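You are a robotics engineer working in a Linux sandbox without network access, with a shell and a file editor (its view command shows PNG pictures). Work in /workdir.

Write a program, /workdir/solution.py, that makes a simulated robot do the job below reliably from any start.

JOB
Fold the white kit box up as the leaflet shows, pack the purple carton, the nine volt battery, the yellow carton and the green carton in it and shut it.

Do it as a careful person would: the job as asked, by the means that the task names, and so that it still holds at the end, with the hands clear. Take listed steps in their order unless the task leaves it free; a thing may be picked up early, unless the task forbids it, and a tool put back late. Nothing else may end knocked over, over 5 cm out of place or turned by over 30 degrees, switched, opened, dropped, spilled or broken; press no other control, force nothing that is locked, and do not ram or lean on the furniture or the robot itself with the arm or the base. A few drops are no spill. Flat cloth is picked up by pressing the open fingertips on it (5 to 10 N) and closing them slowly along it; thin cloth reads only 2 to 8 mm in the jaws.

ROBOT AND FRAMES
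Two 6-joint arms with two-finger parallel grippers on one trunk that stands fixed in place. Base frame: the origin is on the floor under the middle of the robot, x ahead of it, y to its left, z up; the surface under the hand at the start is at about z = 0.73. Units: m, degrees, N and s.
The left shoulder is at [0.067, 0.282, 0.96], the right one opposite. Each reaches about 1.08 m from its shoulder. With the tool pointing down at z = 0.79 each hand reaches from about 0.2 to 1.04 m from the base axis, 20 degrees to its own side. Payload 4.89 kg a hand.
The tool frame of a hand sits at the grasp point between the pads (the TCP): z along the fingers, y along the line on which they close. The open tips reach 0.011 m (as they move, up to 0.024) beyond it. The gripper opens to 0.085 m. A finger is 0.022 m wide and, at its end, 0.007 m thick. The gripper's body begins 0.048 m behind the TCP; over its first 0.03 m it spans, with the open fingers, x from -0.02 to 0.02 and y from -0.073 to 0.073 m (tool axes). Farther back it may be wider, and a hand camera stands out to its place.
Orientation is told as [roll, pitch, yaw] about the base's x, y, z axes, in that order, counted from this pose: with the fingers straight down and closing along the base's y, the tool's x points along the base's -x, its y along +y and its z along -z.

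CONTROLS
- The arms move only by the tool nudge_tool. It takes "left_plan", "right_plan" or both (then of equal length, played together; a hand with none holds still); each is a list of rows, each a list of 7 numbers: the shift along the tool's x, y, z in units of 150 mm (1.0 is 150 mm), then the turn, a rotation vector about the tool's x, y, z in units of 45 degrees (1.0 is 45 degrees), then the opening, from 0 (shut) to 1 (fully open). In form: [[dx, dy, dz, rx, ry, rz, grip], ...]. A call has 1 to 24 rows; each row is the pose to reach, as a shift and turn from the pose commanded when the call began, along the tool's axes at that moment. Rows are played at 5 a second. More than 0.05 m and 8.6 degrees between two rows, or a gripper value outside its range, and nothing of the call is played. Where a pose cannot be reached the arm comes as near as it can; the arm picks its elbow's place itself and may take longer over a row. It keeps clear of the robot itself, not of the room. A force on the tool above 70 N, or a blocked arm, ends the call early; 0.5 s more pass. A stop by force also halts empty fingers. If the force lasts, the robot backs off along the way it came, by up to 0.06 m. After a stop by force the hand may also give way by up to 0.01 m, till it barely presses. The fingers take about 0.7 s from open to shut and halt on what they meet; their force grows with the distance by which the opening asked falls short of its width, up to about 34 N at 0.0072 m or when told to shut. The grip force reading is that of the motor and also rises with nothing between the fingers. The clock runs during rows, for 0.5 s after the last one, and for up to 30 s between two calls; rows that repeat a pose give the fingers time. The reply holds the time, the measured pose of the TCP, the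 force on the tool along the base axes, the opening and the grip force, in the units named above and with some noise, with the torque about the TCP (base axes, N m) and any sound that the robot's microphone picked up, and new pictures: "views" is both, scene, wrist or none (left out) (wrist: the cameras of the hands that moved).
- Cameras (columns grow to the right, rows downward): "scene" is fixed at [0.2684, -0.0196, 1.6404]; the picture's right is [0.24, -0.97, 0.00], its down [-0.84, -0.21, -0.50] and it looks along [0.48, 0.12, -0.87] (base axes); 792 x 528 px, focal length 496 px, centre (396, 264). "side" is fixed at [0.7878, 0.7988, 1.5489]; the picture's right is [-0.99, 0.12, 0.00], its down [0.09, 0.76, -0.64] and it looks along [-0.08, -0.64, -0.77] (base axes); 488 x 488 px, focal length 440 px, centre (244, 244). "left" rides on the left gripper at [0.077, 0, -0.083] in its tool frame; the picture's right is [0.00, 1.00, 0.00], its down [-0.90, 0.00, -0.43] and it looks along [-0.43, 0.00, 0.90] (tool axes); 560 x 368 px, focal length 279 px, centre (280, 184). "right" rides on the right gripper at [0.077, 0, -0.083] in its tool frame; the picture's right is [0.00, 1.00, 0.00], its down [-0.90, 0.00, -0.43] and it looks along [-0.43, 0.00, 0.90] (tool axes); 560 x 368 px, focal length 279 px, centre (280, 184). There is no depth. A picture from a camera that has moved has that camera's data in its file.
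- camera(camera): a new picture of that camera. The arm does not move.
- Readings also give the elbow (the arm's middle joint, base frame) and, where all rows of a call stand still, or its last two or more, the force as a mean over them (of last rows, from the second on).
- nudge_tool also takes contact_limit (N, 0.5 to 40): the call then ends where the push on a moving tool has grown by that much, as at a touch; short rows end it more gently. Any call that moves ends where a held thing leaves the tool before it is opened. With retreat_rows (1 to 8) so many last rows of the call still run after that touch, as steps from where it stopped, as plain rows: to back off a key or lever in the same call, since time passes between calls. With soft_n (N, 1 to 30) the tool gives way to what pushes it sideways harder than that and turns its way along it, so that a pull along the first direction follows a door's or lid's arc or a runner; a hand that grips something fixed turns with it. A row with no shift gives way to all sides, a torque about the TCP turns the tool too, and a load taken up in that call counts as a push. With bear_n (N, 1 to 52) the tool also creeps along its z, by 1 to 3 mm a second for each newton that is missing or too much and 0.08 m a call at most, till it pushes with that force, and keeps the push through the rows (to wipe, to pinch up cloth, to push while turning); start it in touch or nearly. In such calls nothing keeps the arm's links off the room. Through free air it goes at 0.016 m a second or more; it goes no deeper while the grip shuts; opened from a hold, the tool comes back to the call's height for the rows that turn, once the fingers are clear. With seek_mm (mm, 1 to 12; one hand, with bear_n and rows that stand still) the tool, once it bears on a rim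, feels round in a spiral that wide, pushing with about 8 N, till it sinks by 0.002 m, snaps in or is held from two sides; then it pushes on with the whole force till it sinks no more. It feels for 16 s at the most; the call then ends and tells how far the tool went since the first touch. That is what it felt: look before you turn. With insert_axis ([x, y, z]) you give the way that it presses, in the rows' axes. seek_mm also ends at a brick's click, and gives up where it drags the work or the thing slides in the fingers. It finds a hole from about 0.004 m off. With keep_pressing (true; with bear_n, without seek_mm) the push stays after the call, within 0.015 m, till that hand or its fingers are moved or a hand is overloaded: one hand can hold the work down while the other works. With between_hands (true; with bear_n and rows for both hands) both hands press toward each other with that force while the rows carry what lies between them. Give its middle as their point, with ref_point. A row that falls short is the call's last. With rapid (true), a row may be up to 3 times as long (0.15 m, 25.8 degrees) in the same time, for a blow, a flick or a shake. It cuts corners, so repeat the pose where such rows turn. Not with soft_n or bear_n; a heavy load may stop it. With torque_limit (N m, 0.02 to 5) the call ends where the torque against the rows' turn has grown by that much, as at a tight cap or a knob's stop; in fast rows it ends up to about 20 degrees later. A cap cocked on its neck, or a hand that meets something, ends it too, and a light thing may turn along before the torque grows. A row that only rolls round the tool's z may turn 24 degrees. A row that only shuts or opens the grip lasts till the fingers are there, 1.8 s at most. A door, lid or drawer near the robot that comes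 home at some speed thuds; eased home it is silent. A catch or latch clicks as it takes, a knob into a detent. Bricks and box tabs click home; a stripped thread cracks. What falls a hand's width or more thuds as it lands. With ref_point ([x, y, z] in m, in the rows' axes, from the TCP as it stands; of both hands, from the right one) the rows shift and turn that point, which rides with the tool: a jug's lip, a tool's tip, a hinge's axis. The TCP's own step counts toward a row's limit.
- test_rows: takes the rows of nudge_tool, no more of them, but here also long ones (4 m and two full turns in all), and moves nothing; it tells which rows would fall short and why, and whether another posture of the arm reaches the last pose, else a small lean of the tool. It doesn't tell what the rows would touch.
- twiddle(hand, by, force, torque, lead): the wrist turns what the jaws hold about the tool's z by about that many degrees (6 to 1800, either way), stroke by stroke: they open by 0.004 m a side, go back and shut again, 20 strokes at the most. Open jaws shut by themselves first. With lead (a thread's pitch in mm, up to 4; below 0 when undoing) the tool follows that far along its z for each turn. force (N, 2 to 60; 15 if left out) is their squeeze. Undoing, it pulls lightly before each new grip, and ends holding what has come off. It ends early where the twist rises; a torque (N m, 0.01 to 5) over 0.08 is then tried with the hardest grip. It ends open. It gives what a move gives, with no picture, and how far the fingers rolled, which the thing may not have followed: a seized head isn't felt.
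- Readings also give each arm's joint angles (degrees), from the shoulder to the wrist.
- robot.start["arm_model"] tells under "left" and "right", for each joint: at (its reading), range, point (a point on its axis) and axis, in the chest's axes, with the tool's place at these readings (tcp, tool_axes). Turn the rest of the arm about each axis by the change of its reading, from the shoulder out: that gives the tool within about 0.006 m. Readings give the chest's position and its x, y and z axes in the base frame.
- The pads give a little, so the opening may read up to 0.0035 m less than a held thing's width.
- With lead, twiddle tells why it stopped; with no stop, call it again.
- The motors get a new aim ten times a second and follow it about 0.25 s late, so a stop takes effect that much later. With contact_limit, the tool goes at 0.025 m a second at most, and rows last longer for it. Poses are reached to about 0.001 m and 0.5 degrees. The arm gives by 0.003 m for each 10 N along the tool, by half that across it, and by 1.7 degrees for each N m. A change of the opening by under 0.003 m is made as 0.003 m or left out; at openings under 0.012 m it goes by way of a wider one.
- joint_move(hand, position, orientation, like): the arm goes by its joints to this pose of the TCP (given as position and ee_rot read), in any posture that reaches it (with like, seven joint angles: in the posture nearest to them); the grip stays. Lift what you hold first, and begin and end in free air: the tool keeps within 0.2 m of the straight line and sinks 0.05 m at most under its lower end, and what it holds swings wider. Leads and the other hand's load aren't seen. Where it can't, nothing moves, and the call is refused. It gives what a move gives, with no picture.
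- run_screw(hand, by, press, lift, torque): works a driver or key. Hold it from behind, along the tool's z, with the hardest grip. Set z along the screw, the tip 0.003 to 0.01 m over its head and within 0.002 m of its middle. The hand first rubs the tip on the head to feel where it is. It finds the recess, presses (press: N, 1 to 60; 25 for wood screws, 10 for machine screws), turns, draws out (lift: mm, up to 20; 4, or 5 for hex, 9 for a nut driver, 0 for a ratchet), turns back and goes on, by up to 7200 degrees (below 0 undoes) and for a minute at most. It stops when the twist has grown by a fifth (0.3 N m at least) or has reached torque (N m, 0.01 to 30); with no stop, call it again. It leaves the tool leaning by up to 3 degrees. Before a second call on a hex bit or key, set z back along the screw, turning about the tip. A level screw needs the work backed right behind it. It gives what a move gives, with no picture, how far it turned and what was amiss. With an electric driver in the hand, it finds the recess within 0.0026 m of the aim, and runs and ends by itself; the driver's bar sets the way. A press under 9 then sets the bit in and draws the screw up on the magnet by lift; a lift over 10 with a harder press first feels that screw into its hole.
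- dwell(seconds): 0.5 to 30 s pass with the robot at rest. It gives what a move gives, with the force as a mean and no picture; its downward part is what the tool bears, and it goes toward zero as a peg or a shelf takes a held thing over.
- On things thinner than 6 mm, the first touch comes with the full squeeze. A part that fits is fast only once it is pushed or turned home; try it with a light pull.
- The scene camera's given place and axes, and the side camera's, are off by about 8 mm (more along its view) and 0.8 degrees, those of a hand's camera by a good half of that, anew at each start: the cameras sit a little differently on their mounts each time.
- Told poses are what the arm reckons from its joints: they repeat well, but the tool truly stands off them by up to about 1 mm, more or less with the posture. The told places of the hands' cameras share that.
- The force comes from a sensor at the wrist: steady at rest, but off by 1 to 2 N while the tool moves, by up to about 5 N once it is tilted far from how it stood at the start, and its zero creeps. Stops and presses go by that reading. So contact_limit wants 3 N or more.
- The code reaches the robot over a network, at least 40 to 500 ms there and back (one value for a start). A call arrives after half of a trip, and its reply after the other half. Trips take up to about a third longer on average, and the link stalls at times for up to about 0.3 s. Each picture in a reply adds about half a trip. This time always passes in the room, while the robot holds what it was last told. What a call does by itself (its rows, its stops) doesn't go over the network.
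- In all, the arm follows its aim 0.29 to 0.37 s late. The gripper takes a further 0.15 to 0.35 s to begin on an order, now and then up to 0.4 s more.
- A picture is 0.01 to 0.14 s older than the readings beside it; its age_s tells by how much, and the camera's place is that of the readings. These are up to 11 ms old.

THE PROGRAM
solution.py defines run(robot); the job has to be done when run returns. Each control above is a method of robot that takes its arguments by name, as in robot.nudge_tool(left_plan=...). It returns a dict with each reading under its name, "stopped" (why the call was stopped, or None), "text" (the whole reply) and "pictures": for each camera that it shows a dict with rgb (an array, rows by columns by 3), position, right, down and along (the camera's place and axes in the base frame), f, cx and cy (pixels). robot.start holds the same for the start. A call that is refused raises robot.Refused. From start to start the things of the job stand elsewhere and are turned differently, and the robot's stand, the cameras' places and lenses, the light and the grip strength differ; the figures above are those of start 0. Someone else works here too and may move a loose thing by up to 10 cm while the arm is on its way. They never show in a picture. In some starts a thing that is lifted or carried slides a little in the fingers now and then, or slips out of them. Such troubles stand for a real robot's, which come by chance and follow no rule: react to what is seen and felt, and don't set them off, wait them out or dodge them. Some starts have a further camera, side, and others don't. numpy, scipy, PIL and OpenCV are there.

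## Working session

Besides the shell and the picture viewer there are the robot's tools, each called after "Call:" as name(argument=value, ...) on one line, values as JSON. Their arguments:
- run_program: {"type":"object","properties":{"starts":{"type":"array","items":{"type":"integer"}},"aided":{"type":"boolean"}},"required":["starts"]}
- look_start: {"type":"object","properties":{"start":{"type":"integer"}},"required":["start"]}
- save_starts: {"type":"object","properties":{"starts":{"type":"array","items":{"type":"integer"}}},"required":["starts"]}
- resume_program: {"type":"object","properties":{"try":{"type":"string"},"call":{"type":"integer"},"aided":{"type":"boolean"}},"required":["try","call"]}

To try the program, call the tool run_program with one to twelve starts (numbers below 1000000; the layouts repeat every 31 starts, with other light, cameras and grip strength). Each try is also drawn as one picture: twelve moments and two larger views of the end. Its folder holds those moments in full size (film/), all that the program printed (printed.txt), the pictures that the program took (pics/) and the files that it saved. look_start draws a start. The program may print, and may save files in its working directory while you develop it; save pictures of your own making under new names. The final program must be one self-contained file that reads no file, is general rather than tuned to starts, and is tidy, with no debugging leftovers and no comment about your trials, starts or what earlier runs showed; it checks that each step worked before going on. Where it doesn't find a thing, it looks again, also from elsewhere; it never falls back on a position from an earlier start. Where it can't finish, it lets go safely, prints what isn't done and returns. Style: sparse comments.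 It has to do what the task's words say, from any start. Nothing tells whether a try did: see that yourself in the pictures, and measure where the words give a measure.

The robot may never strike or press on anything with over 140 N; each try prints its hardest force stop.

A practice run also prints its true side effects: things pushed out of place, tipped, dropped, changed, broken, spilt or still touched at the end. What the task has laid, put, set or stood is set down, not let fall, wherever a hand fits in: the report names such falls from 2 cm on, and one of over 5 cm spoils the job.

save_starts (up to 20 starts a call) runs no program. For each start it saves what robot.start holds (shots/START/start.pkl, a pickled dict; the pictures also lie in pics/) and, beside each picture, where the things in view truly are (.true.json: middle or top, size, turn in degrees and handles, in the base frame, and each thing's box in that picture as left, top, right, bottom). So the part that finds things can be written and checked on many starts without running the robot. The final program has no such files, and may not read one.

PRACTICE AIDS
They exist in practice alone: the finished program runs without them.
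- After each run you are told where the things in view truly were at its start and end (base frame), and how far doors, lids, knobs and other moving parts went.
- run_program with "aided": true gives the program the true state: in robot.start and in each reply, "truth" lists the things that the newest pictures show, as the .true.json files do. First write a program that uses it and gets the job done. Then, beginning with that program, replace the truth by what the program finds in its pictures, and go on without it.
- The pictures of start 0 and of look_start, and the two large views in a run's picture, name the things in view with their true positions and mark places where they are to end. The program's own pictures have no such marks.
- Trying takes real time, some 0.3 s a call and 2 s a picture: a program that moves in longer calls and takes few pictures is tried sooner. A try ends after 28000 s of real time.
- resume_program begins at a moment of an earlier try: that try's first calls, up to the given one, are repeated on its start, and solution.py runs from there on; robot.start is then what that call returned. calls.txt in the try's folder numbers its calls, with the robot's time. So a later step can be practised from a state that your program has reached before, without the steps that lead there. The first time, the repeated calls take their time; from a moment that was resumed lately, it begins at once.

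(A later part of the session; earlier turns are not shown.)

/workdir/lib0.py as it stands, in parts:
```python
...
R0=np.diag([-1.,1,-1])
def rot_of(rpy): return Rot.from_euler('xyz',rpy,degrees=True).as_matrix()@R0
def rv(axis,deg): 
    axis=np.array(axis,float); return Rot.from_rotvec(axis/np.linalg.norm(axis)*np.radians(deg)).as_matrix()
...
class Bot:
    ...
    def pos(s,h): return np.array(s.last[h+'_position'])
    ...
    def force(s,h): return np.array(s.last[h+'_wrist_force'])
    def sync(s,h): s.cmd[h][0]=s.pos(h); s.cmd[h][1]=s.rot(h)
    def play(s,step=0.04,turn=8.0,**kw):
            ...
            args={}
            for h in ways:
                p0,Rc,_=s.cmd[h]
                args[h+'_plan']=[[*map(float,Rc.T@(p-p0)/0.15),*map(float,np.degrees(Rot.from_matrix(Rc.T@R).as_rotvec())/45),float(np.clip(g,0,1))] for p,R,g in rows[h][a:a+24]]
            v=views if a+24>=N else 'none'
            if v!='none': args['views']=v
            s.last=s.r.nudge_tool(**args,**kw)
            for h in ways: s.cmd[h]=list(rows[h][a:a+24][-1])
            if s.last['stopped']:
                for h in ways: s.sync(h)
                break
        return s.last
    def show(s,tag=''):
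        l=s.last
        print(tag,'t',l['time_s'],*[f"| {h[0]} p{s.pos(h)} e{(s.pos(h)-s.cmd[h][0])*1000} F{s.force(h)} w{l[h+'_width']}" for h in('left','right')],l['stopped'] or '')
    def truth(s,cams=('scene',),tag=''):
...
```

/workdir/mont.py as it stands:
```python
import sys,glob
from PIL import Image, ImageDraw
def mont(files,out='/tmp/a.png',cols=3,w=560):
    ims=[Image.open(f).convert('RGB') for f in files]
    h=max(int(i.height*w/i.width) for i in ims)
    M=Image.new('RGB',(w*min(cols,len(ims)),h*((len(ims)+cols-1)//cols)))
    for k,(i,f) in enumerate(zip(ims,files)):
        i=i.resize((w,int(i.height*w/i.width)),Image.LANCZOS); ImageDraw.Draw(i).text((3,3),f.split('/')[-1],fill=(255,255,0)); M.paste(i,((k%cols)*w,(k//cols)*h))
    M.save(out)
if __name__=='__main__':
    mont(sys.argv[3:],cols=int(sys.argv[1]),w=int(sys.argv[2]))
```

View /tmp/a.png

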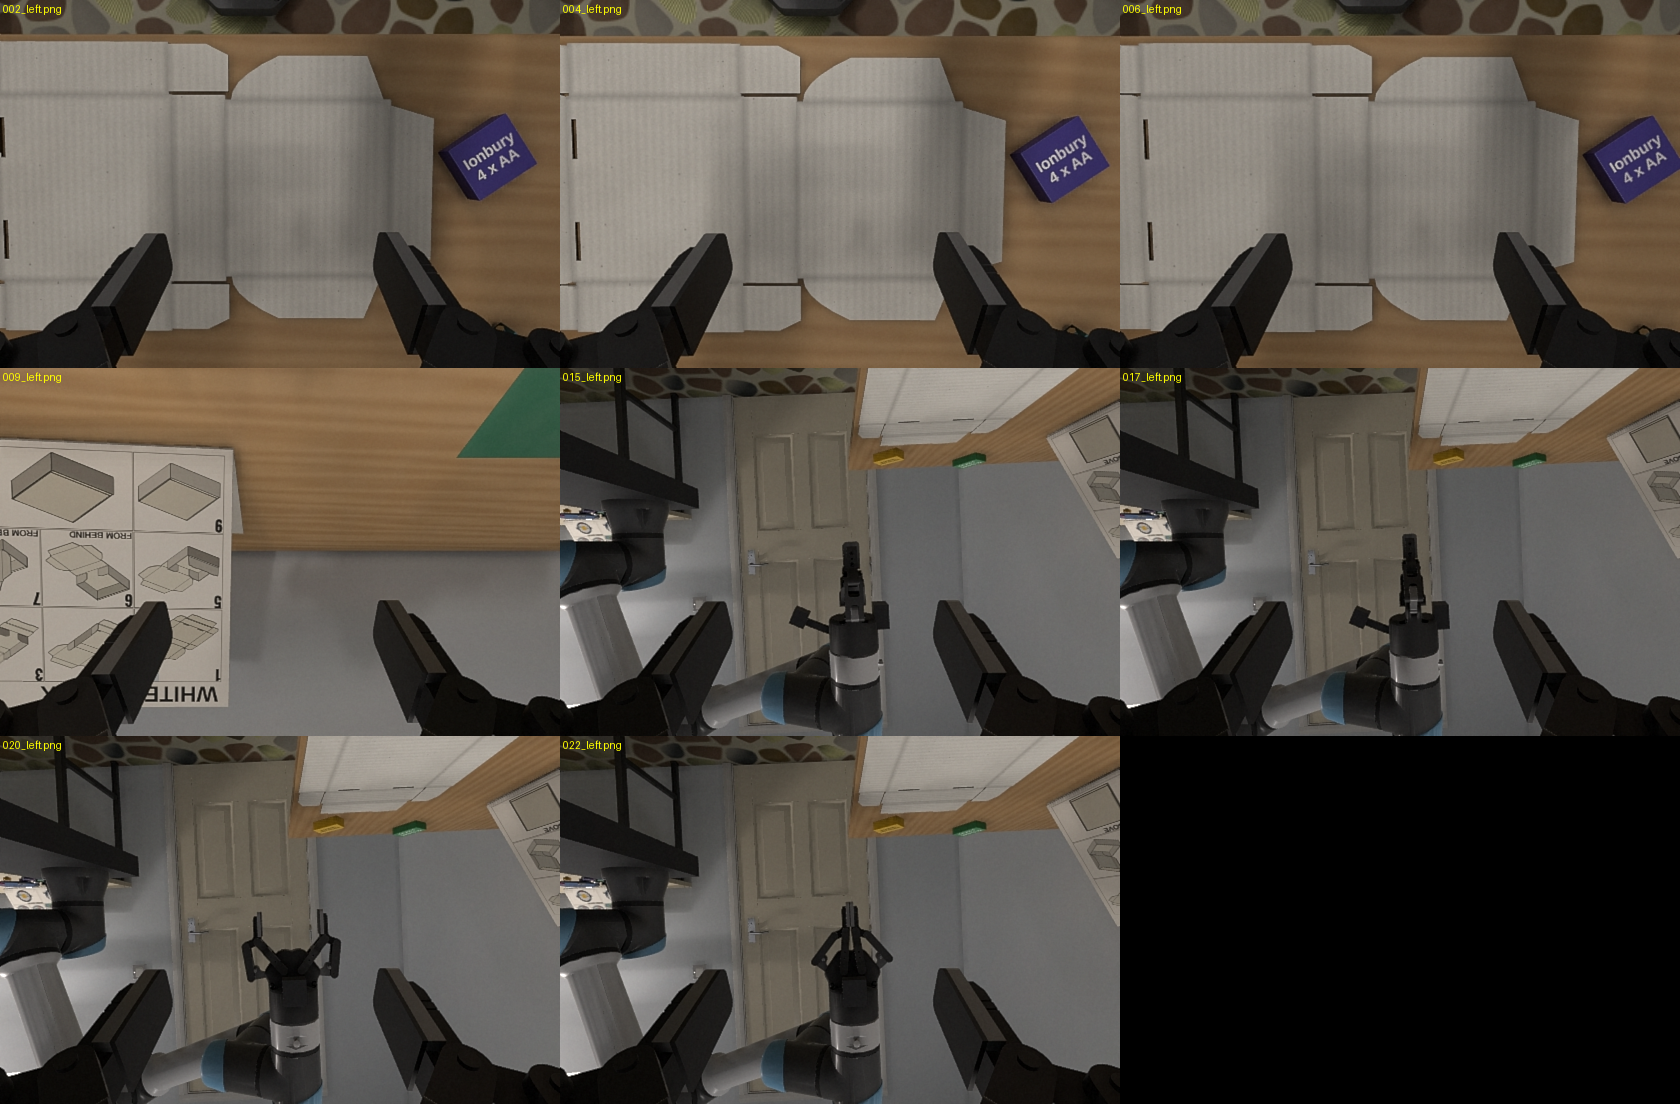

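```bash
cd /workdir; cat > topv.py <<'E'
import pickle,json,glob,numpy as np,cv2
def load(s): return pickle.load(open(f'/workdir/shots/{s}/start.pkl','rb'))
def truth(s):
    loc={}
    for f in sorted(glob.glob(f'/workdir/shots/{s}/pics/*.true.json')):
        for t in json.load(open(f))['things']: loc[t['name']]=t
    return loc
def proj(c,P):
    d=P-np.array(c['position']); z=d@np.array(c['along'])
    return np.stack([c['cx']+c['f']*(d@np.array(c['right']))/z,c['cy']+c['f']*(d@np.array(c['down']))/z],-1)
def top(c,x0,x1,y0,y1,res,z=0.73):
    xs=np.arange(x1,x0,-res); ys=np.arange(y1,y0,-res)
    P=np.stack([*np.meshgrid(xs,ys,indexing='ij'),np.full((len(xs),len(ys)),z)],-1)
    uv=proj(c,P).astype(np.float32)
    return cv2.remap(np.asarray(c['rgb']),uv[...,0],uv[...,1],cv2.INTER_LINEAR)
if __name__=='__main__':
    ims=[]
    for s in range(31):
        st=load(s); res=0.004
        im=top(st['pictures']['scene'],0.4,1.3,-0.65,0.65,res).copy()
        f=lambda x,y:(int((0.65-y)/res),int((1.3-x)/res))
        for y,col in((0.42,(255,0,0)),(-0.42,(0,255,255))): cv2.circle(im,f(0.06,y),int(0.925/res),col,1)
        cv2.putText(im,str(s),(5,20),0,0.7,(255,255,0),2); ims.append(im)
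    ims+= [ims[0]*0]*5
    M=np.vstack([np.hstack(ims[i*6:i*6+6]) for i in range(6)])
    cv2.imwrite('/tmp/a.png',M[:-len(ims[0])//8,:,::-1])
E
python3 topv.py
```

```text
(no output)
```

View /tmp/a.png

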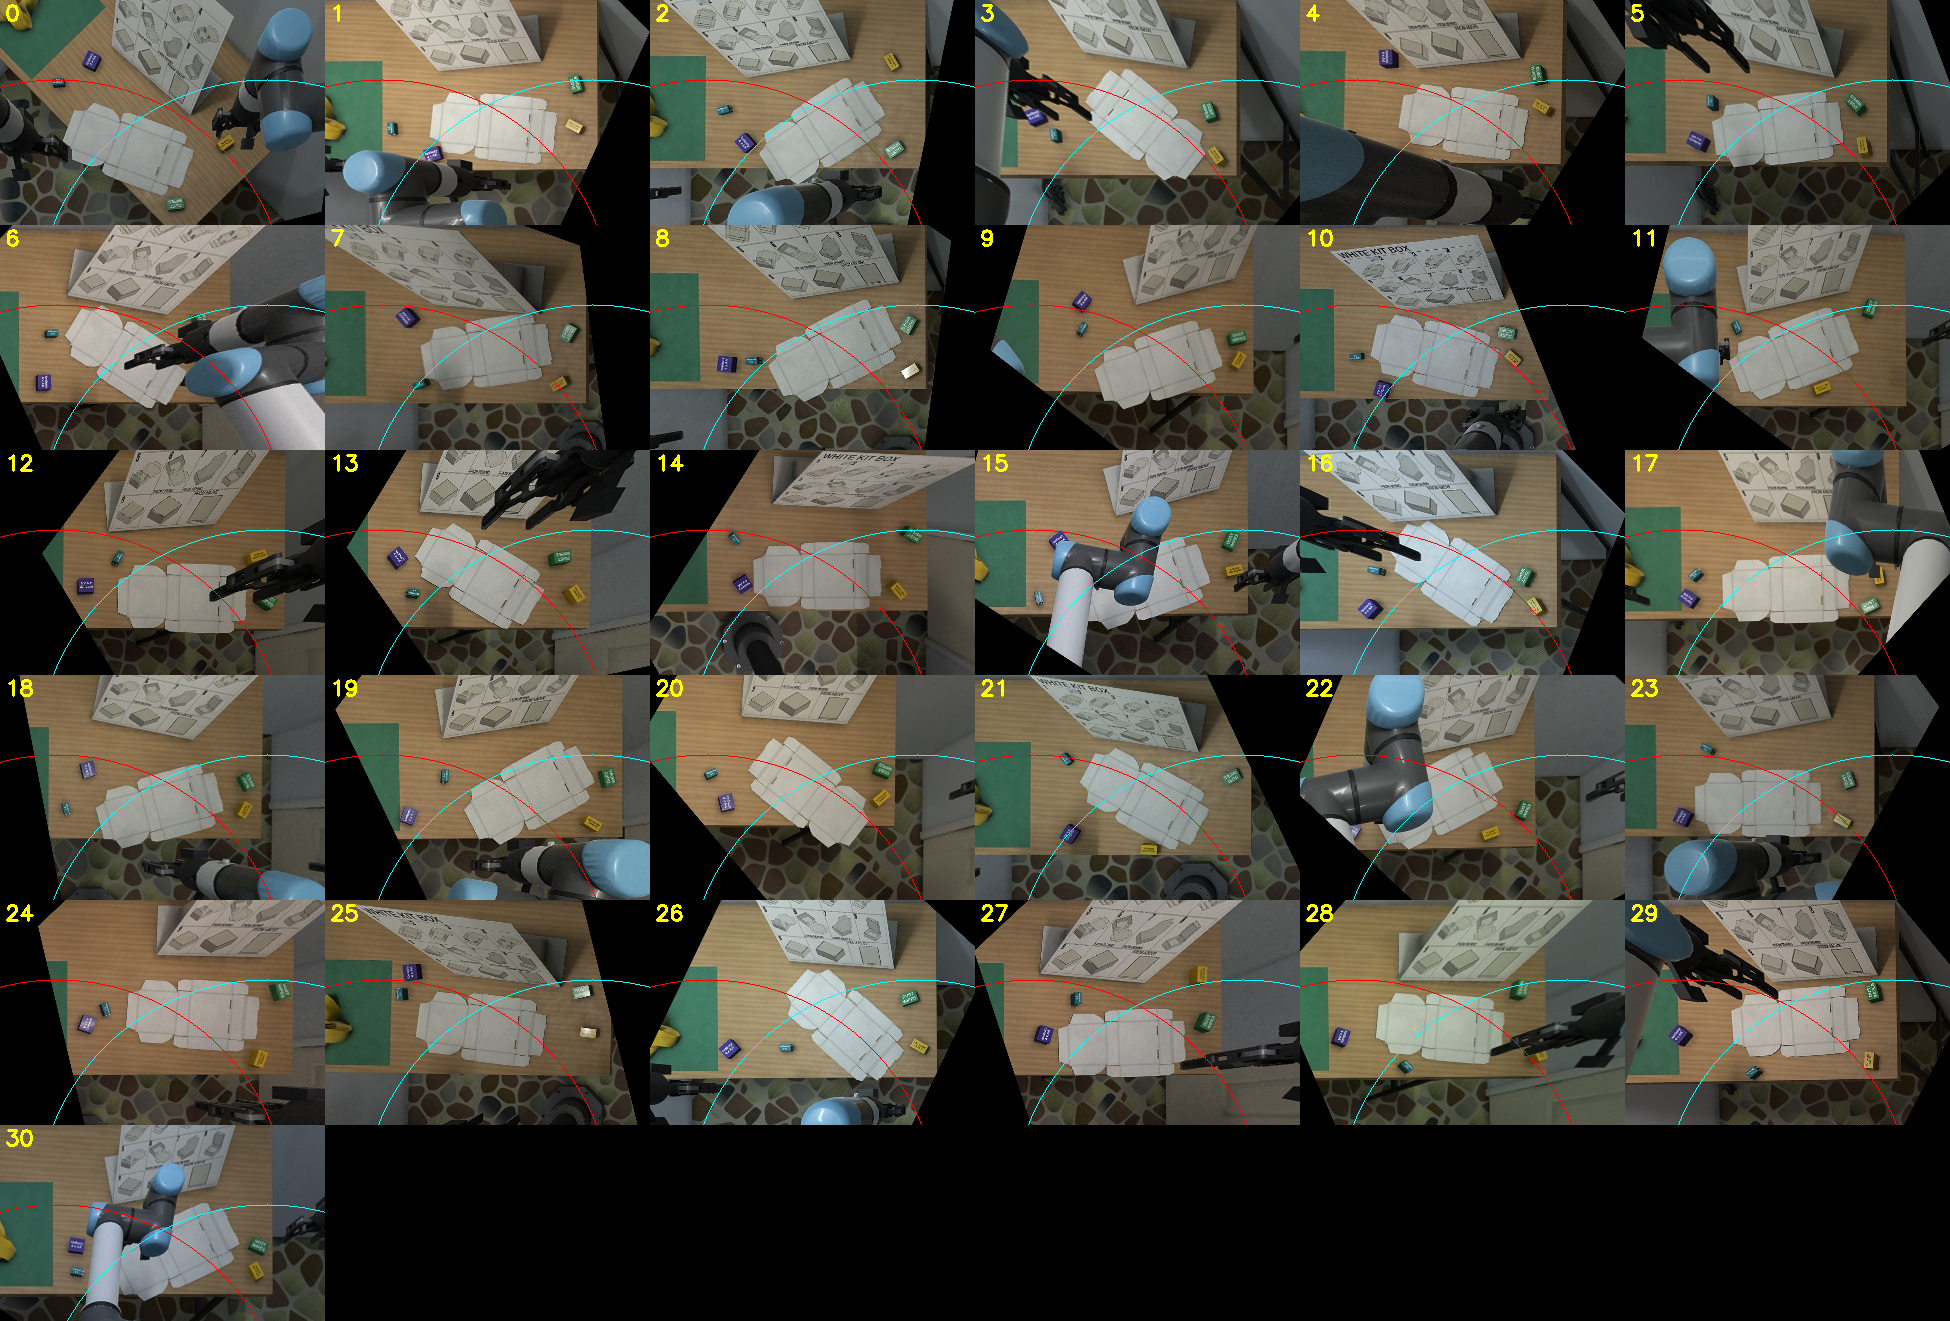

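```bash
cd /workdir
cat > kin.py <<'E'
import numpy as np
SH={'left':np.array([0.06,0.42,0.96]),'right':np.array([0.06,-0.42,0.96])}
def ik(h,p,R):
    """joint angles (deg) in the start posture, margin of reach (m), and link points"""
    m=1 if h=='left' else -1
    z=R[:,2]; W=p-0.242*z; d=W-SH[h]
    r2=d[0]**2+d[1]**2-0.134**2
    if r2<=0: return None,-1,None
    a=np.arctan2(d[1],d[0])+m*np.arctan2(0.134,np.sqrt(r2))
    f=np.array([np.cos(a),np.sin(a),0]); n=np.array([-f[1],f[0],0])
    u=np.cross(z,n); s=np.linalg.norm(u); u/=s
    p5=W-0.0997*u; p4=p5+m*0.134*n; e=p4-SH[h]; x,zz=e@f,e[2]; D=np.hypot(x,zz)
    marg=0.8165-D
    c=np.clip((D*D-0.425**2-0.3922**2)/(2*0.425*0.3922),-1,1); q3=np.arccos(c)
    q2=np.arctan2(x,zz)-np.arctan2(0.3922*np.sin(q3),0.425+0.3922*c)
    q4=q2+q3-np.arctan2(-u[2],u@f)
    q5=np.degrees(np.arccos(np.clip(-m*z@n,-1,1)))
    q6=np.degrees(np.arctan2(np.cross(-u,R[:,0])@z,-u@R[:,0]))*-m
    el=SH[h]+0.425*(np.sin(q2)*f+np.cos(q2)*np.array([0,0,1]))
    return np.array([-m*np.degrees(a),np.degrees(q2),np.degrees(q3),np.degrees(q4),q5,q6]),marg,dict(elbow=el,p4=p4,p5=p5,W=W,n=n,u=u)
if __name__=='__main__':
    from lib0 import *
    print(ik('right',np.array([0.8128,-0.1075,0.7564]),rot_of([0,0.1,90.1]))[:2],[13.1,57.9,60.6,118.5,90.1,-77.0])
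    print(ik('left',np.array([0.6277,-0.0373,0.7656]),rot_of([0,0.1,0]))[:2],[28.2,46.8,81.6,128.3,89.9,28.2])
E
python3 kin.py
python3 - <<'E'
import re
s=open('/workdir/lib0.py').read()
s=s.replace("""            if s.last['stopped']:
""","""            short=[h for h in ways if np.linalg.norm(s.pos(h)-s.cmd[h][0])>0.012 and 'bear_n' not in kw]
            if short and not s.last['stopped']: print('SHORT',short,[l for l in s.last['text'].split('\\n') if 'row' in l or 'short' in l])
            if s.last['stopped'] or short:
""")
open('/workdir/lib0.py','w').write(s)
E
cat > solution.py <<'E'
import sys; sys.path.insert(0,'/workdir')
from lib0 import *
def run(robot):
    b=Bot(robot); t0=time.time()
    c=np.array([0.783,-0.067,0.73]); TIP=0.0237; N=(None,None,None)
    b.play(left=[(c+[-0.03,0.05,0.15],R0,1.),(c+[-0.03,0.05,0.02],None,1.)],right=[(c+[0,-0.25,0.2],R0,0.)])
    b.play(left=[(c+[-0.03,0.05,0.005],None,None)],contact_limit=5,step=0.002); b.show('touch')
    b.play(left=[(b.cmd['left'][0]+[-0.045,0,0],None,None)],bear_n=8,step=0.005); b.show('drag')
    b.play(left=[(b.cmd['left'][0]+[0,0,0.03],None,None)])
    T=b.truth(('left',)); c=np.array(T['white kit box']['centre']); c[2]=0.73
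    Rh=rv(Y,-20)@R0
    hp=c+[-0.05,0,0.003]-Rh@np.array([-0.011,0,0.011])*[1,1,0]
    b.play(left=[(hp+[0,0,0.03],Rh,1.),(hp+[0,0,0.02],Rh,1.)])
    b.play(left=[(hp+[0,0,0.005],None,None)],contact_limit=5,step=0.002); b.show('touch')
    b.play(left=[N]*3,bear_n=30,keep_pressing=True); b.show('hold')
    T=b.truth(('left',)); c=np.array(T['white kit box']['centre']); c[2]=0.73
    H=c+[0.0864,0,0.0015]; n=-X; h='right'; L=0.0486
    off=0.011*n-TIP*Z
    Rp=rv(Z,180)@R0
    def at(th,r,t=0.0):
        a=np.radians(th); u=-n*np.cos(a)+Z*np.sin(a); w=n*np.sin(a)+Z*np.cos(a)
        return H+r*u+t*w-off
    b.play(right=[(at(0,L+0.006,0.08),R0,0.),(at(0,L+0.006,-0.0012),R0,0.)]); b.show('over')
    r=L+0.001
    for k in range(8):
        b.play(right=[(at(0,r,-0.0012),None,None)]*3); b.show('in')
        f=-b.force(h)@n
        if f>12: break
        r-=min(0.002,(14-f)/5000)
    print('r',r)
    for th in (5,10,15,20,30,45,60):
        b.play(right=[(at(th,r,-0.0008),None,None)]+[N]*2,step=0.003); b.show(str(th))
    b.truth(('left',))
    b.play(right=[(at(75,0.041,-0.004),None,None),(at(90,0.036,-0.0015),None,None)]+[N]*2,step=0.004); b.show('90');b.truth(('left',))
    for top in (130,150,165,178):
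        b.play(right=[(at(th,0.036,-0.0015),None,None) for th in np.linspace(90,top,10)]+[N]*2,step=0.004,contact_limit=15); b.show(str(top));b.truth(('left',))
        b.play(right=[(at(th,0.036,-0.0015),None,None) for th in np.linspace(top,90,8)]+[(at(90,0.036,-0.03),None,None)]+[N]*2); b.truth(('left',),'rest')
    print(time.time()-t0)
E
```

```text
(array([ 13.1111,  57.8869,  60.6708, 118.5351,  90.0974, -76.9889]), np.float64(0.11099341148916497)) [13.1, 57.9, 60.6, 118.5, 90.1, -77.0]
(array([ 28.2442,  46.7646,  81.59  , 128.2665,  89.9527,  28.2442]), np.float64(0.19746594547046503)) [28.2, 46.8, 81.6, 128.3, 89.9, 28.2]
```

Call:
run_program(starts=[14], aided=true)

```text
start 14: the program ran to its end; ended at 74 s after 43 calls; force stops 0; side effects: kit box is still touched; picture: runs/008_start14/film.png
truly, at the start (base frame, m): white kit box middle [0.783, -0.067, 0.731], turned 0.0 degrees; purple carton middle [0.755, 0.301, 0.738], turned 124.0 degrees; white kit box inside top [0.783, -0.065, 0.733], turned 0.0 degrees; nine volt battery middle [0.935, 0.329, 0.739], turned -139.0 degrees; yellow carton middle [0.729, -0.305, 0.74], turned 39.0 degrees; green carton middle [0.946, -0.368, 0.739], turned 58.0 degrees; white kit box left lid wing middle [0.683, 0.143, 0.731], turned to 0.0 degrees (shut 90.0, open 0.0); white kit box lid flap middle [0.784, 0.235, 0.731], turned to 0.0 degrees (shut 90.0, open 0.0); white kit box lid middle [0.783, 0.139, 0.731], turned to 0.0 degrees (shut 90.0, open 0.0); white kit box left back ear middle [0.673, 0.039, 0.731], turned to 0.0 degrees (shut 90.0, open 0.0); white kit box inner wall middle [0.783, -0.227, 0.731], turned to 0.0 degrees (shut 90.0, open 0.0); white kit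 box wall top middle [0.783, -0.2, 0.731], turned to -0.0 degrees (shut 90.0, open 0.0); white kit box back wall middle [0.783, 0.039, 0.731], turned to -0.0 degrees (shut 90.0, open 0.0); white kit box left front ear middle [0.672, -0.174, 0.731], turned to -0.0 degrees (shut 90.0, open 0.0); white kit box front wall middle [0.783, -0.173, 0.731], turned to -0.0 degrees (shut 90.0, open 0.0); white kit box right lid wing middle [0.884, 0.142, 0.731], turned to 0.0 degrees (shut 90.0, open 0.0)
truly, at the end (base frame, m): white kit box middle [0.75, -0.07, 0.731], turned 0.0 degrees; purple carton middle [0.755, 0.301, 0.738], turned 124.0 degrees; white kit box inside top [0.75, -0.068, 0.733], turned 0.0 degrees; nine volt battery middle [0.935, 0.329, 0.739], turned -139.0 degrees; yellow carton middle [0.729, -0.305, 0.74], turned 39.0 degrees; green carton middle [0.946, -0.368, 0.739], turned 58.0 degrees; white kit box left side middle [0.64, -0.069, 0.732], turned to 0.0 degrees (shut 90.0, open 0.0); white kit box right side middle [0.861, -0.07, 0.732], turned to 0.1 degrees (shut 90.0, open 0.0); white kit box left back ear middle [0.64, 0.036, 0.732], turned to 0.0 degrees (shut 90.0, open 0.0); white kit box left front ear middle [0.639, -0.176, 0.732], turned to -0.0 degrees (shut 90.0, open 0.0); white kit box right back ear middle [0.861, 0.035, 0.732], turned to 0.0 degrees (shut 90.0, open 0.0); white kit box back wall middle [0.751, 0.036, 0.731], turned to 0.0 degrees (shut 90.0, open 0.0); white kit box front wall middle [0.75, -0.175, 0.732], turned to 0.0 degrees (shut 90.0, open 0.0); white kit box right front ear middle [0.86, -0.178, 0.732], turned to 0.0 degrees (shut 90.0, open 0.0); white kit box wall top middle [0.75, -0.203, 0.732],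 turned to -0.0 degrees (shut 90.0, open 0.0); white kit box inner wall middle [0.75, -0.23, 0.732], turned to -0.0 degrees (shut 90.0, open 0.0)
truly, parts that move: white kit box left lid wing turns from 90 (shut) to 0 (open) degrees: 0 at the start, 0 to 0 on the way, 0 at the end; white kit box lid flap turns from 90 (shut) to 0 (open) degrees: 0 at the start, 0 to 0 on the way, 0 at the end; white kit box lid turns from 90 (shut) to 0 (open) degrees: 0 at the start, 0 to 0 on the way, 0 at the end; white kit box left back ear turns from 90 (shut) to 0 (open) degrees: 0 at the start, 0 to 0 on the way, 0 at the end; white kit box inner wall turns from 90 (shut) to 0 (open) degrees: 0 at the start, 0 to 0 on the way, -0 at the end; white kit box wall top turns from 90 (shut) to 0 (open) degrees: -0 at the start, -0 to -0 on the way, -0 at the end; white kit box back wall turns from 90 (shut) to 0 (open) degrees: -0 at the start, -0 to -0 on the way, 0 at the end; white kit box left front ear turns from 90 (shut) to 0 (open) degrees: -0 at the start, -0 to -0 on the way, -0 at the end
8 -0.9] F[-9.9  3.3 29.1] w0.0857 | r p[ 0.893  -0.0681  0.7561] e[ 3.76 -0.1   2.1 ] F[12.2  1.4 -0.1] w0.0 
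r 0.04484
5 t 23.9 | l p[ 0.685  -0.0686  0.7465] e[ 4.5 -1.9 -0.9] F[-9.6  2.8 29.1] w0.0857 | r p[ 0.8929 -0.0683  0.7599] e[ 3.7609 -0.3     1.5889] F[12.4  1.3 -1.1] w0.0 
10 t 25.4 | l p[ 0.685  -0.0686  0.7465] e[ 4.5 -1.9 -0.9] F[-9.8  2.7 28.7] w0.0857 | r p[ 0.8921 -0.0684  0.7634] e[ 3.4023 -0.4     1.2015] F[11.  -0.8 -1.8] w0.0 
15 t 26.9 | l p[ 0.6851 -0.0686  0.7465] e[ 4.6 -1.9 -0.9] F[-9.   2.3 28.3] w0.0857 | r p[ 0.8877 -0.0676  0.7672] e[-0.2192  0.4     1.1673] F[ 0.7 -0.1 -0.6] w0.0 
20 t 28.5 | l p[ 0.6852 -0.0685  0.7465] e[ 4.7 -1.8 -0.9] F[-7.3  1.9 28.3] w0.0857 | r p[ 0.8869 -0.068   0.7703] e[0.0906 0.     0.5156] F[ 0.7 -0.3 -0.5] w0.0 
30 t 30.2 | l p[ 0.6853 -0.0685  0.7466] e[ 4.8 -1.8 -0.8] F[-7.1  2.1 28. ] w0.0857 | r p[ 0.8834 -0.068   0.7776] e[-0.2326  0.      0.6728] F[ 0.3 -0.4 -0.4] w0.0 
45 t 32.1 | l p[ 0.6854 -0.0685  0.7466] e[ 4.9 -1.8 -0.8] F[-6.9  2.  27.9] w0.0857 | r p[ 0.8769 -0.0684  0.7874] e[ 0.2276 -0.4     1.059 ] F[ 0.1  0.3 -0.5] w0.0 
60 t 34.1 | l p[ 0.6855 -0.0684  0.7466] e[ 5.  -1.7 -0.8] F[-6.6  2.2 28.1] w0.086 | r p[ 0.8674 -0.0682  0.7946] e[-0.1128 -0.2     0.9674] F[ 0.5  0.1 -0.2] w0.0 
 BOX [0.749, -0.069, 0.731] 0.0 0 {}
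90 t 36.8 | l p[ 0.6857 -0.0684  0.7466] e[ 5.2 -1.7 -0.8] F[-5.9  2.2 27.7] w0.086 | r p[ 0.8458 -0.0676  0.7924] e[-0.1  0.4  1.2] F[0.7 0.  0.4] w0.0 
 BOX [0.749, -0.069, 0.731] 0.0 0 {}
130 t 40.0 | l p[ 0.6858 -0.0684  0.7466] e[ 5.3 -1.7 -0.8] F[-5.8  2.  28. ] w0.086 | r p[ 0.8225 -0.0681  0.7843] e[ 0.0913 -0.1     0.5582] F[0.5 0.  0. ] w0.0 
 BOX [0.749, -0.069, 0.731] 0.0 0 {}
rest BOX [0.749, -0.069, 0.731] 0.0 0 {}
150 t 50.3 | l p[ 0.6863 -0.0682  0.7465] e[ 5.8 -1.5 -0.9] F[-6.6  2.1 29.8] w0.086 | r p[ 0.8141 -0.0684  0.7761] e[ 0.1269 -0.4     1.601 ] F[ 0.4 -0.1  0.3] w0.0 
 BOX [0.749, -0.069, 0.731] 0.0 0 {}
rest BOX [0.75, -0.069, 0.731] 0.0 0 {}
165 t 60.6 | l p[ 0.6869 -0.0682  0.7463] e[ 6.4 -1.5 -1.1] F[-5.6  2.2 29.6] w0.086 | r p[ 0.8098 -0.0675  0.7666] e[-0.2149  0.5     0.6336] F[ 0.4 -0.2 -0.2] w0.0 
 BOX [0.75, -0.069, 0.731] 0.0 0 {}
rest BOX [0.75, -0.069, 0.731] 0.0 0 {}
178 t 70.9 | l p[ 0.6872 -0.0682  0.7463] e[ 6.7 -1.5 -1.1] F[-4.6  2.1 29.2] w0.086 | r p[ 0.8079 -0.0681  0.7584] e[-0.5743 -0.1     0.4445] F[-0.1  0.1  0.5] w0.0 
 BOX [0.75, -0.07, 0.731] 0.0 0 {}
rest BOX [0.75, -0.07, 0.731] 0.0 0 {}
92.11553883552551
```

```bash
cd /workdir; cat runs/008*/printed.txt | head -22 | cut -c1-200
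```

```text
touch t 5.0 | l p[ 0.7532 -0.0171  0.7443] e[0. 0. 0.] F[ 0.2 -0.1  0.9] w0.0853 | r p[ 0.7831 -0.3177  0.9302] e[ 0.1 -0.7  0.2] F[-0.3  0.4  0.2] w0.0 stopped in row 6 (left hand): the force on the 
drag t 7.7 | l p[ 0.7111 -0.0174  0.7439] e[ 2.9 -0.3 -0.4] F[ 3.7 -0.2  8. ] w0.0857 | r p[ 0.783  -0.3177  0.9303] e[ 0.  -0.7  0.3] F[-0.2 -0.2  0.3] w0.0 
 BOX [0.744, -0.067, 0.732] 0.0 0 {}
touch t 11.7 | l p[ 0.6805 -0.0667  0.7474] e[0. 0. 0.] F[0.4 0.4 1.3] w0.0853 | r p[ 0.7831 -0.3177  0.9302] e[ 0.1 -0.7  0.2] F[ 0.3 -0.2  0.3] w0.0 stopped in row 4 (left hand): the force on the to
hold t 13.0 | l p[ 0.6834 -0.0678  0.7466] e[ 2.9 -1.1 -0.8] F[-9.1  2.2 22.8] w0.0857 | r p[ 0.7825 -0.3176  0.9305] e[-0.5 -0.6  0.5] F[ 0.  -0.1  0.5] w0.0 
 BOX [0.747, -0.068, 0.731] 0.0 0 {}
over t 17.0 | l p[ 0.6847 -0.0683  0.7465] e[ 4.2 -1.6 -0.9] F[-8.7  2.6 26.9] w0.0857 | r p[ 0.8986 -0.0681  0.7554] e[-0.4 -0.1  1.4] F[ 0.4 -0.1  0.3] w0.0 
in t 18.3 | l p[ 0.6849 -0.0684  0.7465] e[ 4.4 -1.7 -0.9] F[-9.6  3.5 28.2] w0.0857 | r p[ 0.8935 -0.0679  0.7554] e[-0.5  0.1  1.4] F[ 0.4 -0.4 -0.1] w0.0 
in t 19.6 | l p[ 0.685  -0.0685  0.7465] e[ 4.5 -1.8 -0.9] F[-9.6  2.8 28.4] w0.0857 | r p[ 0.8933 -0.0681  0.7557] e[ 1.3 -0.1  1.7] F[ 5.4  0.6 -0.1] w0.0 
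in t 21.0 | l p[ 0.685  -0.0685  0.7465] e[ 4.5 -1.8 -0.9] F[-9.7  3.  28.8] w0.0857 | r p[ 0.8932 -0.0681  0.7558] e[ 2.92 -0.1   1.8 ] F[ 8.8  0.3 -0.2] w0.0 
in t 22.3 | l p[ 0.685  -0.0685  0.7465] e[ 4.5 -1.8 -0.9] F[-9.9  3.3 29.1] w0.0857 | r p[ 0.893  -0.0681  0.7561] e[ 3.76 -0.1   2.1 ] F[12.2  1.4 -0.1] w0.0 
r 0.04484
5 t 23.9 | l p[ 0.685  -0.0686  0.7465] e[ 4.5 -1.9 -0.9] F[-9.6  2.8 29.1] w0.0857 | r p[ 0.8929 -0.0683  0.7599] e[ 3.7609 -0.3     1.5889] F[12.4  1.3 -1.1] w0.0 
10 t 25.4 | l p[ 0.685  -0.0686  0.7465] e[ 4.5 -1.9 -0.9] F[-9.8  2.7 28.7] w0.0857 | r p[ 0.8921 -0.0684  0.7634] e[ 3.4023 -0.4     1.2015] F[11.  -0.8 -1.8] w0.0 
15 t 26.9 | l p[ 0.6851 -0.0686  0.7465] e[ 4.6 -1.9 -0.9] F[-9.   2.3 28.3] w0.0857 | r p[ 0.8877 -0.0676  0.7672] e[-0.2192  0.4     1.1673] F[ 0.7 -0.1 -0.6] w0.0 
20 t 28.5 | l p[ 0.6852 -0.0685  0.7465] e[ 4.7 -1.8 -0.9] F[-7.3  1.9 28.3] w0.0857 | r p[ 0.8869 -0.068   0.7703] e[0.0906 0.     0.5156] F[ 0.7 -0.3 -0.5] w0.0 
30 t 30.2 | l p[ 0.6853 -0.0685  0.7466] e[ 4.8 -1.8 -0.8] F[-7.1  2.1 28. ] w0.0857 | r p[ 0.8834 -0.068   0.7776] e[-0.2326  0.      0.6728] F[ 0.3 -0.4 -0.4] w0.0 
45 t 32.1 | l p[ 0.6854 -0.0685  0.7466] e[ 4.9 -1.8 -0.8] F[-6.9  2.  27.9] w0.0857 | r p[ 0.8769 -0.0684  0.7874] e[ 0.2276 -0.4     1.059 ] F[ 0.1  0.3 -0.5] w0.0 
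60 t 34.1 | l p[ 0.6855 -0.0684  0.7466] e[ 5.  -1.7 -0.8] F[-6.6  2.2 28.1] w0.086 | r p[ 0.8674 -0.0682  0.7946] e[-0.1128 -0.2     0.9674] F[ 0.5  0.1 -0.2] w0.0 
 BOX [0.749, -0.069, 0.731] 0.0 0 {}
90 t 36.8 | l p[ 0.6857 -0.0684  0.7466] e[ 5.2 -1.7 -0.8] F[-5.9  2.2 27.7] w0.086 | r p[ 0.8458 -0.0676  0.7924] e[-0.1  0.4  1.2] F[0.7 0.  0.4] w0.0 
 BOX [0.749, -0.069, 0.731] 0.0 0 {}
```

```bash
cd /workdir; cat > solution.py <<'E'
import sys; sys.path.insert(0,'/workdir')
from lib0 import *
def run(robot):
    b=Bot(robot); t0=time.time()
    c=np.array([0.783,-0.067,0.73]); TIP=0.0237; N=(None,None,None)
    b.play(left=[(c+[-0.03,0.05,0.15],R0,1.),(c+[-0.03,0.05,0.02],None,1.)],right=[(c+[0,-0.25,0.2],R0,0.)])
    b.play(left=[(c+[-0.03,0.05,0.005],None,None)],contact_limit=5,step=0.002)
    b.play(left=[(b.cmd['left'][0]+[-0.045,0,0],None,None)],bear_n=8,step=0.005)
    b.play(left=[(b.cmd['left'][0]+[0,0,0.03],None,None)])
    T=b.truth(('left',)); c=np.array(T['white kit box']['centre']); c[2]=0.73
    Rh=rv(Y,-20)@R0
    hp=c+[-0.05,0,0.003]-Rh@np.array([-0.011,0,0.011])*[1,1,0]
    b.play(left=[(hp+[0,0,0.03],Rh,1.),(hp+[0,0,0.02],Rh,1.)])
    b.play(left=[(hp+[0,0,0.005],None,None)],contact_limit=5,step=0.002); b.show('touch')
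    b.play(left=[(b.cmd['left'][0]-0.008*Z,None,None),N,N],step=0.003); b.show('hold')
    T=b.truth(('left',)); c=np.array(T['white kit box']['centre']); c[2]=0.73
    H=c+[0.0864,0,0.0015]; n=-X; h='right'; L=0.0486
    off=0.011*n-TIP*Z
    def at(th,r,t=0.0):
        a=np.radians(th); u=-n*np.cos(a)+Z*np.sin(a); w=n*np.sin(a)+Z*np.cos(a)
        return H+r*u+t*w-off
    b.play(right=[(at(0,L+0.005,0.08),R0,0.),(at(0,L+0.005,0.003),R0,0.)]); b.show('over')
    b.play(right=[(at(0,L+0.005,-0.006),R0,0.)],contact_limit=3,step=0.002); b.show('table')
    t=b.cmd[h][0][2]-TIP-H[2]-0.0003; print('t',t)
    r=L+0.001
    for k in range(8):
        b.play(right=[(at(0,r,t),None,None)]*3); b.show('in')
        f=-b.force(h)@n
        if f>12: break
        r-=min(0.002,(14-f)/4000)
    print('r',r)
    for th in (5,10,15,20,30,45,60):
        b.play(right=[(at(th,r,t),None,None)]+[N]*2,step=0.003); b.show(str(th))
        if th==10: b.truth(('left',))
    T=b.truth(('left',))
    if T['white kit box right side']['now']<20: return
    b.play(right=[(at(75,0.041,-0.004),None,None),(at(90,0.036,-0.0015),None,None)]+[N]*2,step=0.004); b.show('90');b.truth(('left',))
    for top in (130,150,165,178):
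        b.play(right=[(at(th,0.036,-0.0015),None,None) for th in np.linspace(90,top,10)]+[N]*2,step=0.004,contact_limit=15); b.show(str(top));b.truth(('left',))
        b.play(right=[(at(th,0.036,-0.0015),None,None) for th in np.linspace(top,90,8)]+[(at(90,0.036,-0.03),None,None)]+[N]*2); b.truth(('left',),'rest')
    print(time.time()-t0)
E
sed -i 's/e{(s.pos(h)-s.cmd\[h\]\[0\])\*1000}/e{((s.pos(h)-s.cmd[h][0])*1000).round(1)}/; s/l\[.stopped.\] or ..)/"STOP" if l["stopped"] else "")/' lib0.py; grep -n STOP lib0.py | cut -c1-80
```

```text
56:        print(tag,'t',l['time_s'],*[f"| {h[0]} p{s.pos(h)} e{((s.pos(h)-s.cmd
```

Call:
run_program(starts=[14], aided=true)

```text
start 14: the program ran to its end; ended at 40 s after 28 calls; force stops 0; side effects: kit box is still touched; picture: runs/009_start14/film.png
truly, at the start (base frame, m): white kit box middle [0.783, -0.067, 0.731], turned 0.0 degrees; purple carton middle [0.755, 0.301, 0.738], turned 124.0 degrees; white kit box inside top [0.783, -0.065, 0.733], turned 0.0 degrees; nine volt battery middle [0.935, 0.329, 0.739], turned -139.0 degrees; yellow carton middle [0.729, -0.305, 0.74], turned 39.0 degrees; green carton middle [0.946, -0.368, 0.739], turned 58.0 degrees; white kit box left lid wing middle [0.683, 0.143, 0.731], turned to 0.0 degrees (shut 90.0, open 0.0); white kit box lid flap middle [0.784, 0.235, 0.731], turned to 0.0 degrees (shut 90.0, open 0.0); white kit box lid middle [0.783, 0.139, 0.731], turned to 0.0 degrees (shut 90.0, open 0.0); white kit box left back ear middle [0.673, 0.039, 0.731], turned to 0.0 degrees (shut 90.0, open 0.0); white kit box inner wall middle [0.783, -0.227, 0.731], turned to 0.0 degrees (shut 90.0, open 0.0); white kit box wall top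 middle [0.783, -0.2, 0.731], turned to -0.0 degrees (shut 90.0, open 0.0); white kit box back wall middle [0.783, 0.039, 0.731], turned to -0.0 degrees (shut 90.0, open 0.0); white kit box left front ear middle [0.672, -0.174, 0.731], turned to -0.0 degrees (shut 90.0, open 0.0); white kit box front wall middle [0.783, -0.173, 0.731], turned to -0.0 degrees (shut 90.0, open 0.0); white kit box right lid wing middle [0.884, 0.142, 0.731], turned to 0.0 degrees (shut 90.0, open 0.0)
truly, at the end (base frame, m): white kit box middle [0.729, -0.067, 0.731], turned -1.0 degrees; purple carton middle [0.755, 0.301, 0.738], turned 124.0 degrees; white kit box inside top [0.729, -0.065, 0.733], turned -1.0 degrees; nine volt battery middle [0.935, 0.329, 0.739], turned -139.0 degrees; yellow carton middle [0.729, -0.305, 0.74], turned 39.0 degrees; green carton middle [0.946, -0.368, 0.739], turned 58.0 degrees; white kit box right side middle [0.84, -0.069, 0.732], turned to 0.4 degrees (shut 90.0, open 0.0); white kit box left side middle [0.618, -0.065, 0.732], turned to 0.0 degrees (shut 90.0, open 0.0); white kit box front wall middle [0.728, -0.173, 0.732], turned to 0.0 degrees (shut 90.0, open 0.0); white kit box right back ear middle [0.841, 0.037, 0.732], turned to 0.0 degrees (shut 90.0, open 0.0); white kit box back wall middle [0.731, 0.039, 0.731], turned to -0.0 degrees (shut 90.0, open 0.0); white kit box right front ear middle [0.838, -0.176, 0.732], turned to 0.0 degrees (shut 90.0, open 0.0); white kit box left front ear middle [0.617, -0.173, 0.732], turned to 0.0 degrees (shut 90.0, open 0.0); white kit box left back ear middle [0.62, 0.04, 0.732], turned to 0.0 degrees (shut 90.0, open 0.0); white kit box wall top middle [0.727, -0.2, 0.732], turned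 to -0.0 degrees (shut 90.0, open 0.0); white kit box inner wall middle [0.727, -0.227, 0.732], turned to -0.0 degrees (shut 90.0, open 0.0)
truly, parts that move: white kit box left lid wing turns from 90 (shut) to 0 (open) degrees: 0 at the start, 0 to 0 on the way, 0 at the end; white kit box lid flap turns from 90 (shut) to 0 (open) degrees: 0 at the start, 0 to 0 on the way, 0 at the end; white kit box lid turns from 90 (shut) to 0 (open) degrees: 0 at the start, 0 to 0 on the way, 0 at the end; white kit box left back ear turns from 90 (shut) to 0 (open) degrees: 0 at the start, 0 to 0 on the way, 0 at the end; white kit box inner wall turns from 90 (shut) to 0 (open) degrees: 0 at the start, 0 to 0 on the way, -0 at the end; white kit box wall top turns from 90 (shut) to 0 (open) degrees: -0 at the start, -0 to -0 on the way, -0 at the end; white kit box back wall turns from 90 (shut) to 0 (open) degrees: -0 at the start, -0 to -0 on the way, -0 at the end; white kit box left front ear turns from 90 (shut) to 0 (open) degrees: -0 at the start, -0 to -0 on the way, 0 at the end
933 -0.0682  0.754 ] e[0. 0. 0.] F[-0.7  0.3  1. ] w0.0 STOP
t -0.0014999999999999788
in t 19.4 | l p[ 0.679  -0.0683  0.7472] e[ 0.1 -0.2  8. ] F[0.4 1.3 1.3] w0.0853 | r p[ 0.8908 -0.0674  0.7539] e[0.8 0.6 0.2] F[ 2.1 -0.3  2.6] w0.0 
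in t 20.7 | l p[ 0.679  -0.0683  0.7472] e[ 0.1 -0.2  8. ] F[0.7 0.9 1.5] w0.0853 | r p[ 0.8885 -0.0671  0.7542] e[0.5 0.9 0.5] F[ 1.8 -0.8  2.1] w0.0 
in t 22.1 | l p[ 0.6788 -0.0684  0.7472] e[-0.1 -0.3  8. ] F[-0.4  0.7  1.7] w0.0853 | r p[ 0.8872 -0.0675  0.7541] e[1.2 0.5 0.4] F[3.4 0.2 2. ] w0.0 
in t 23.4 | l p[ 0.6788 -0.0684  0.7472] e[-0.1 -0.3  8. ] F[-0.6  0.6  1.6] w0.0853 | r p[ 0.8849 -0.0672  0.754 ] e[0.9 0.8 0.3] F[ 3.1 -0.5  2.2] w0.0 
in t 24.8 | l p[ 0.6788 -0.0684  0.7472] e[-0.1 -0.3  8. ] F[-0.1  0.6  1.6] w0.0853 | r p[ 0.883  -0.0673  0.7539] e[1.  0.7 0.2] F[ 3.7 -1.   2.6] w0.0 
in t 26.1 | l p[ 0.6788 -0.0684  0.7472] e[-0.1 -0.3  8. ] F[-0.3  0.3  1.6] w0.0853 | r p[ 0.8809 -0.0676  0.7539] e[0.9 0.4 0.2] F[3.4 0.1 2.3] w0.0 
in t 27.4 | l p[ 0.6788 -0.0684  0.7472] e[-0.1 -0.3  8. ] F[-0.4  0.8  1.3] w0.0853 | r p[ 0.879  -0.0678  0.7542] e[1.  0.2 0.5] F[ 3.4 -0.9  2.2] w0.0 
in t 28.8 | l p[ 0.6788 -0.0684  0.7472] e[-0.1 -0.3  8. ] F[-0.5  0.7  1.8] w0.0853 | r p[ 0.8767 -0.0674  0.754 ] e[0.7 0.6 0.3] F[3.4 0.4 2.2] w0.0 
r 0.033599999999999984
5 t 30.3 | l p[ 0.6788 -0.0684  0.7473] e[-0.1 -0.3  8.1] F[-0.6  0.6  1.7] w0.0853 | r p[ 0.8744 -0.0669  0.7559] e[ 0.4  1.1 -0.7] F[ 0.7 -0.4 -0.2] w0.0 
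10 t 31.7 | l p[ 0.6789 -0.0684  0.7472] e[ 0.  -0.3  8. ] F[0.1 0.3 1.6] w0.0853 | r p[ 0.874  -0.0675  0.7592] e[ 0.2  0.5 -0.4] F[ 0.3 -0.6 -0.1] w0.0 
 BOX [0.729, -0.067, 0.731] -1.0 0 {}
15 t 33.2 | l p[ 0.6789 -0.0684  0.7472] e[ 0.  -0.3  8. ] F[-0.4  0.7  1.4] w0.0853 | r p[ 0.8741 -0.0675  0.7621] e[ 0.9  0.5 -0.3] F[-0.5 -0.4 -0.3] w0.0 
20 t 34.6 | l p[ 0.6789 -0.0684  0.7472] e[ 0.  -0.3  8. ] F[0.1 0.8 1.6] w0.0853 | r p[ 0.8724 -0.0678  0.7654] e[-0.1  0.2  0.1] F[ 0.7 -0.5 -0.3] w0.0 
30 t 36.1 | l p[ 0.6789 -0.0684  0.7472] e[ 0.  -0.3  8. ] F[0.1 0.5 1.4] w0.0853 | r p[ 0.8703 -0.0676  0.7702] e[ 0.1  0.4 -0.5] F[ 0.1 -0.5 -0.8] w0.0 
45 t 37.9 | l p[ 0.6789 -0.0684  0.7472] e[ 0.  -0.3  8. ] F[0.3 0.4 1.6] w0.0853 | r p[ 0.8659 -0.0671  0.7775] e[ 0.7  0.9 -0.4] F[ 0.4 -0.3 -0.2] w0.0 
60 t 39.6 | l p[ 0.6789 -0.0684  0.7472] e[ 0.  -0.3  8. ] F[0.1 0.8 1.5] w0.0853 | r p[ 0.8592 -0.0678  0.7829] e[ 0.7  0.2 -0.6] F[-0.2 -0.3 -0.5] w0.0 
 BOX [0.729, -0.067, 0.731] -1.0 0 {}
```

```bash
cd /workdir; cat runs/009*/printed.txt | head -20 | sed 's/| l p.*| r/| r/' | cut -c1-200
```

```text
 BOX [0.743, -0.068, 0.732] 0.0 0 {}
touch t 11.7 | r p[ 0.7831 -0.3174  0.9302] e[ 0.1 -0.4  0.2] F[ 0.3 -0.3 -0.2] w0.0 STOP
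hold t 13.4 | r p[ 0.7828 -0.3174  0.9305] e[-0.2 -0.4  0.5] F[ 0.3 -0.5 -0.3] w0.0 
 BOX [0.743, -0.068, 0.731] 0.0 0 {}
over t 16.3 | r p[ 0.8931 -0.0674  0.7595] e[-0.9  0.6  1.3] F[-0.2 -0.1 -0.2] w0.0 
table t 18.1 | r p[ 0.8933 -0.0682  0.754 ] e[0. 0. 0.] F[-0.7  0.3  1. ] w0.0 STOP
t -0.0014999999999999788
in t 19.4 | r p[ 0.8908 -0.0674  0.7539] e[0.8 0.6 0.2] F[ 2.1 -0.3  2.6] w0.0 
in t 20.7 | r p[ 0.8885 -0.0671  0.7542] e[0.5 0.9 0.5] F[ 1.8 -0.8  2.1] w0.0 
in t 22.1 | r p[ 0.8872 -0.0675  0.7541] e[1.2 0.5 0.4] F[3.4 0.2 2. ] w0.0 
in t 23.4 | r p[ 0.8849 -0.0672  0.754 ] e[0.9 0.8 0.3] F[ 3.1 -0.5  2.2] w0.0 
in t 24.8 | r p[ 0.883  -0.0673  0.7539] e[1.  0.7 0.2] F[ 3.7 -1.   2.6] w0.0 
in t 26.1 | r p[ 0.8809 -0.0676  0.7539] e[0.9 0.4 0.2] F[3.4 0.1 2.3] w0.0 
in t 27.4 | r p[ 0.879  -0.0678  0.7542] e[1.  0.2 0.5] F[ 3.4 -0.9  2.2] w0.0 
in t 28.8 | r p[ 0.8767 -0.0674  0.754 ] e[0.7 0.6 0.3] F[3.4 0.4 2.2] w0.0 
r 0.033599999999999984
5 t 30.3 | r p[ 0.8744 -0.0669  0.7559] e[ 0.4  1.1 -0.7] F[ 0.7 -0.4 -0.2] w0.0 
10 t 31.7 | r p[ 0.874  -0.0675  0.7592] e[ 0.2  0.5 -0.4] F[ 0.3 -0.6 -0.1] w0.0 
 BOX [0.729, -0.067, 0.731] -1.0 0 {}
15 t 33.2 | r p[ 0.8741 -0.0675  0.7621] e[ 0.9  0.5 -0.3] F[-0.5 -0.4 -0.3] w0.0 
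```

```bash
cd /workdir; head -10 runs/009*/calls.txt; cat > solution.py <<'E'
import sys; sys.path.insert(0,'/workdir')
from lib0 import *
def run(robot):
    b=Bot(robot); N=(None,None,None)
    print(robot.start['text'][-400:])
    b.play(left=[(b.cmd['left'][0]-0.008*Z,None,None),N,N],step=0.003); b.show('hold'); print([l for l in b.last['text'].split('\n') if 'right_' not in l]); print({k:v for k,v in b.last.items() if k not in('text','truth')}.keys())
    b.sync('left')
    b.play(left=[(b.cmd['left'][0]-0.003*Z,None,None),N,N],step=0.003); b.show('hold'); print([l for l in b.last['text'].split('\n') if 'right_' not in l])
E
```

```text
1 3.1 s nudge_tool
2 5.0 s nudge_tool
3 7.7 s nudge_tool
4 8.6 s nudge_tool
5 8.7 s camera
6 10.3 s nudge_tool
7 11.7 s nudge_tool
8 13.4 s nudge_tool
9 13.5 s camera
10 16.3 s nudge_tool
```

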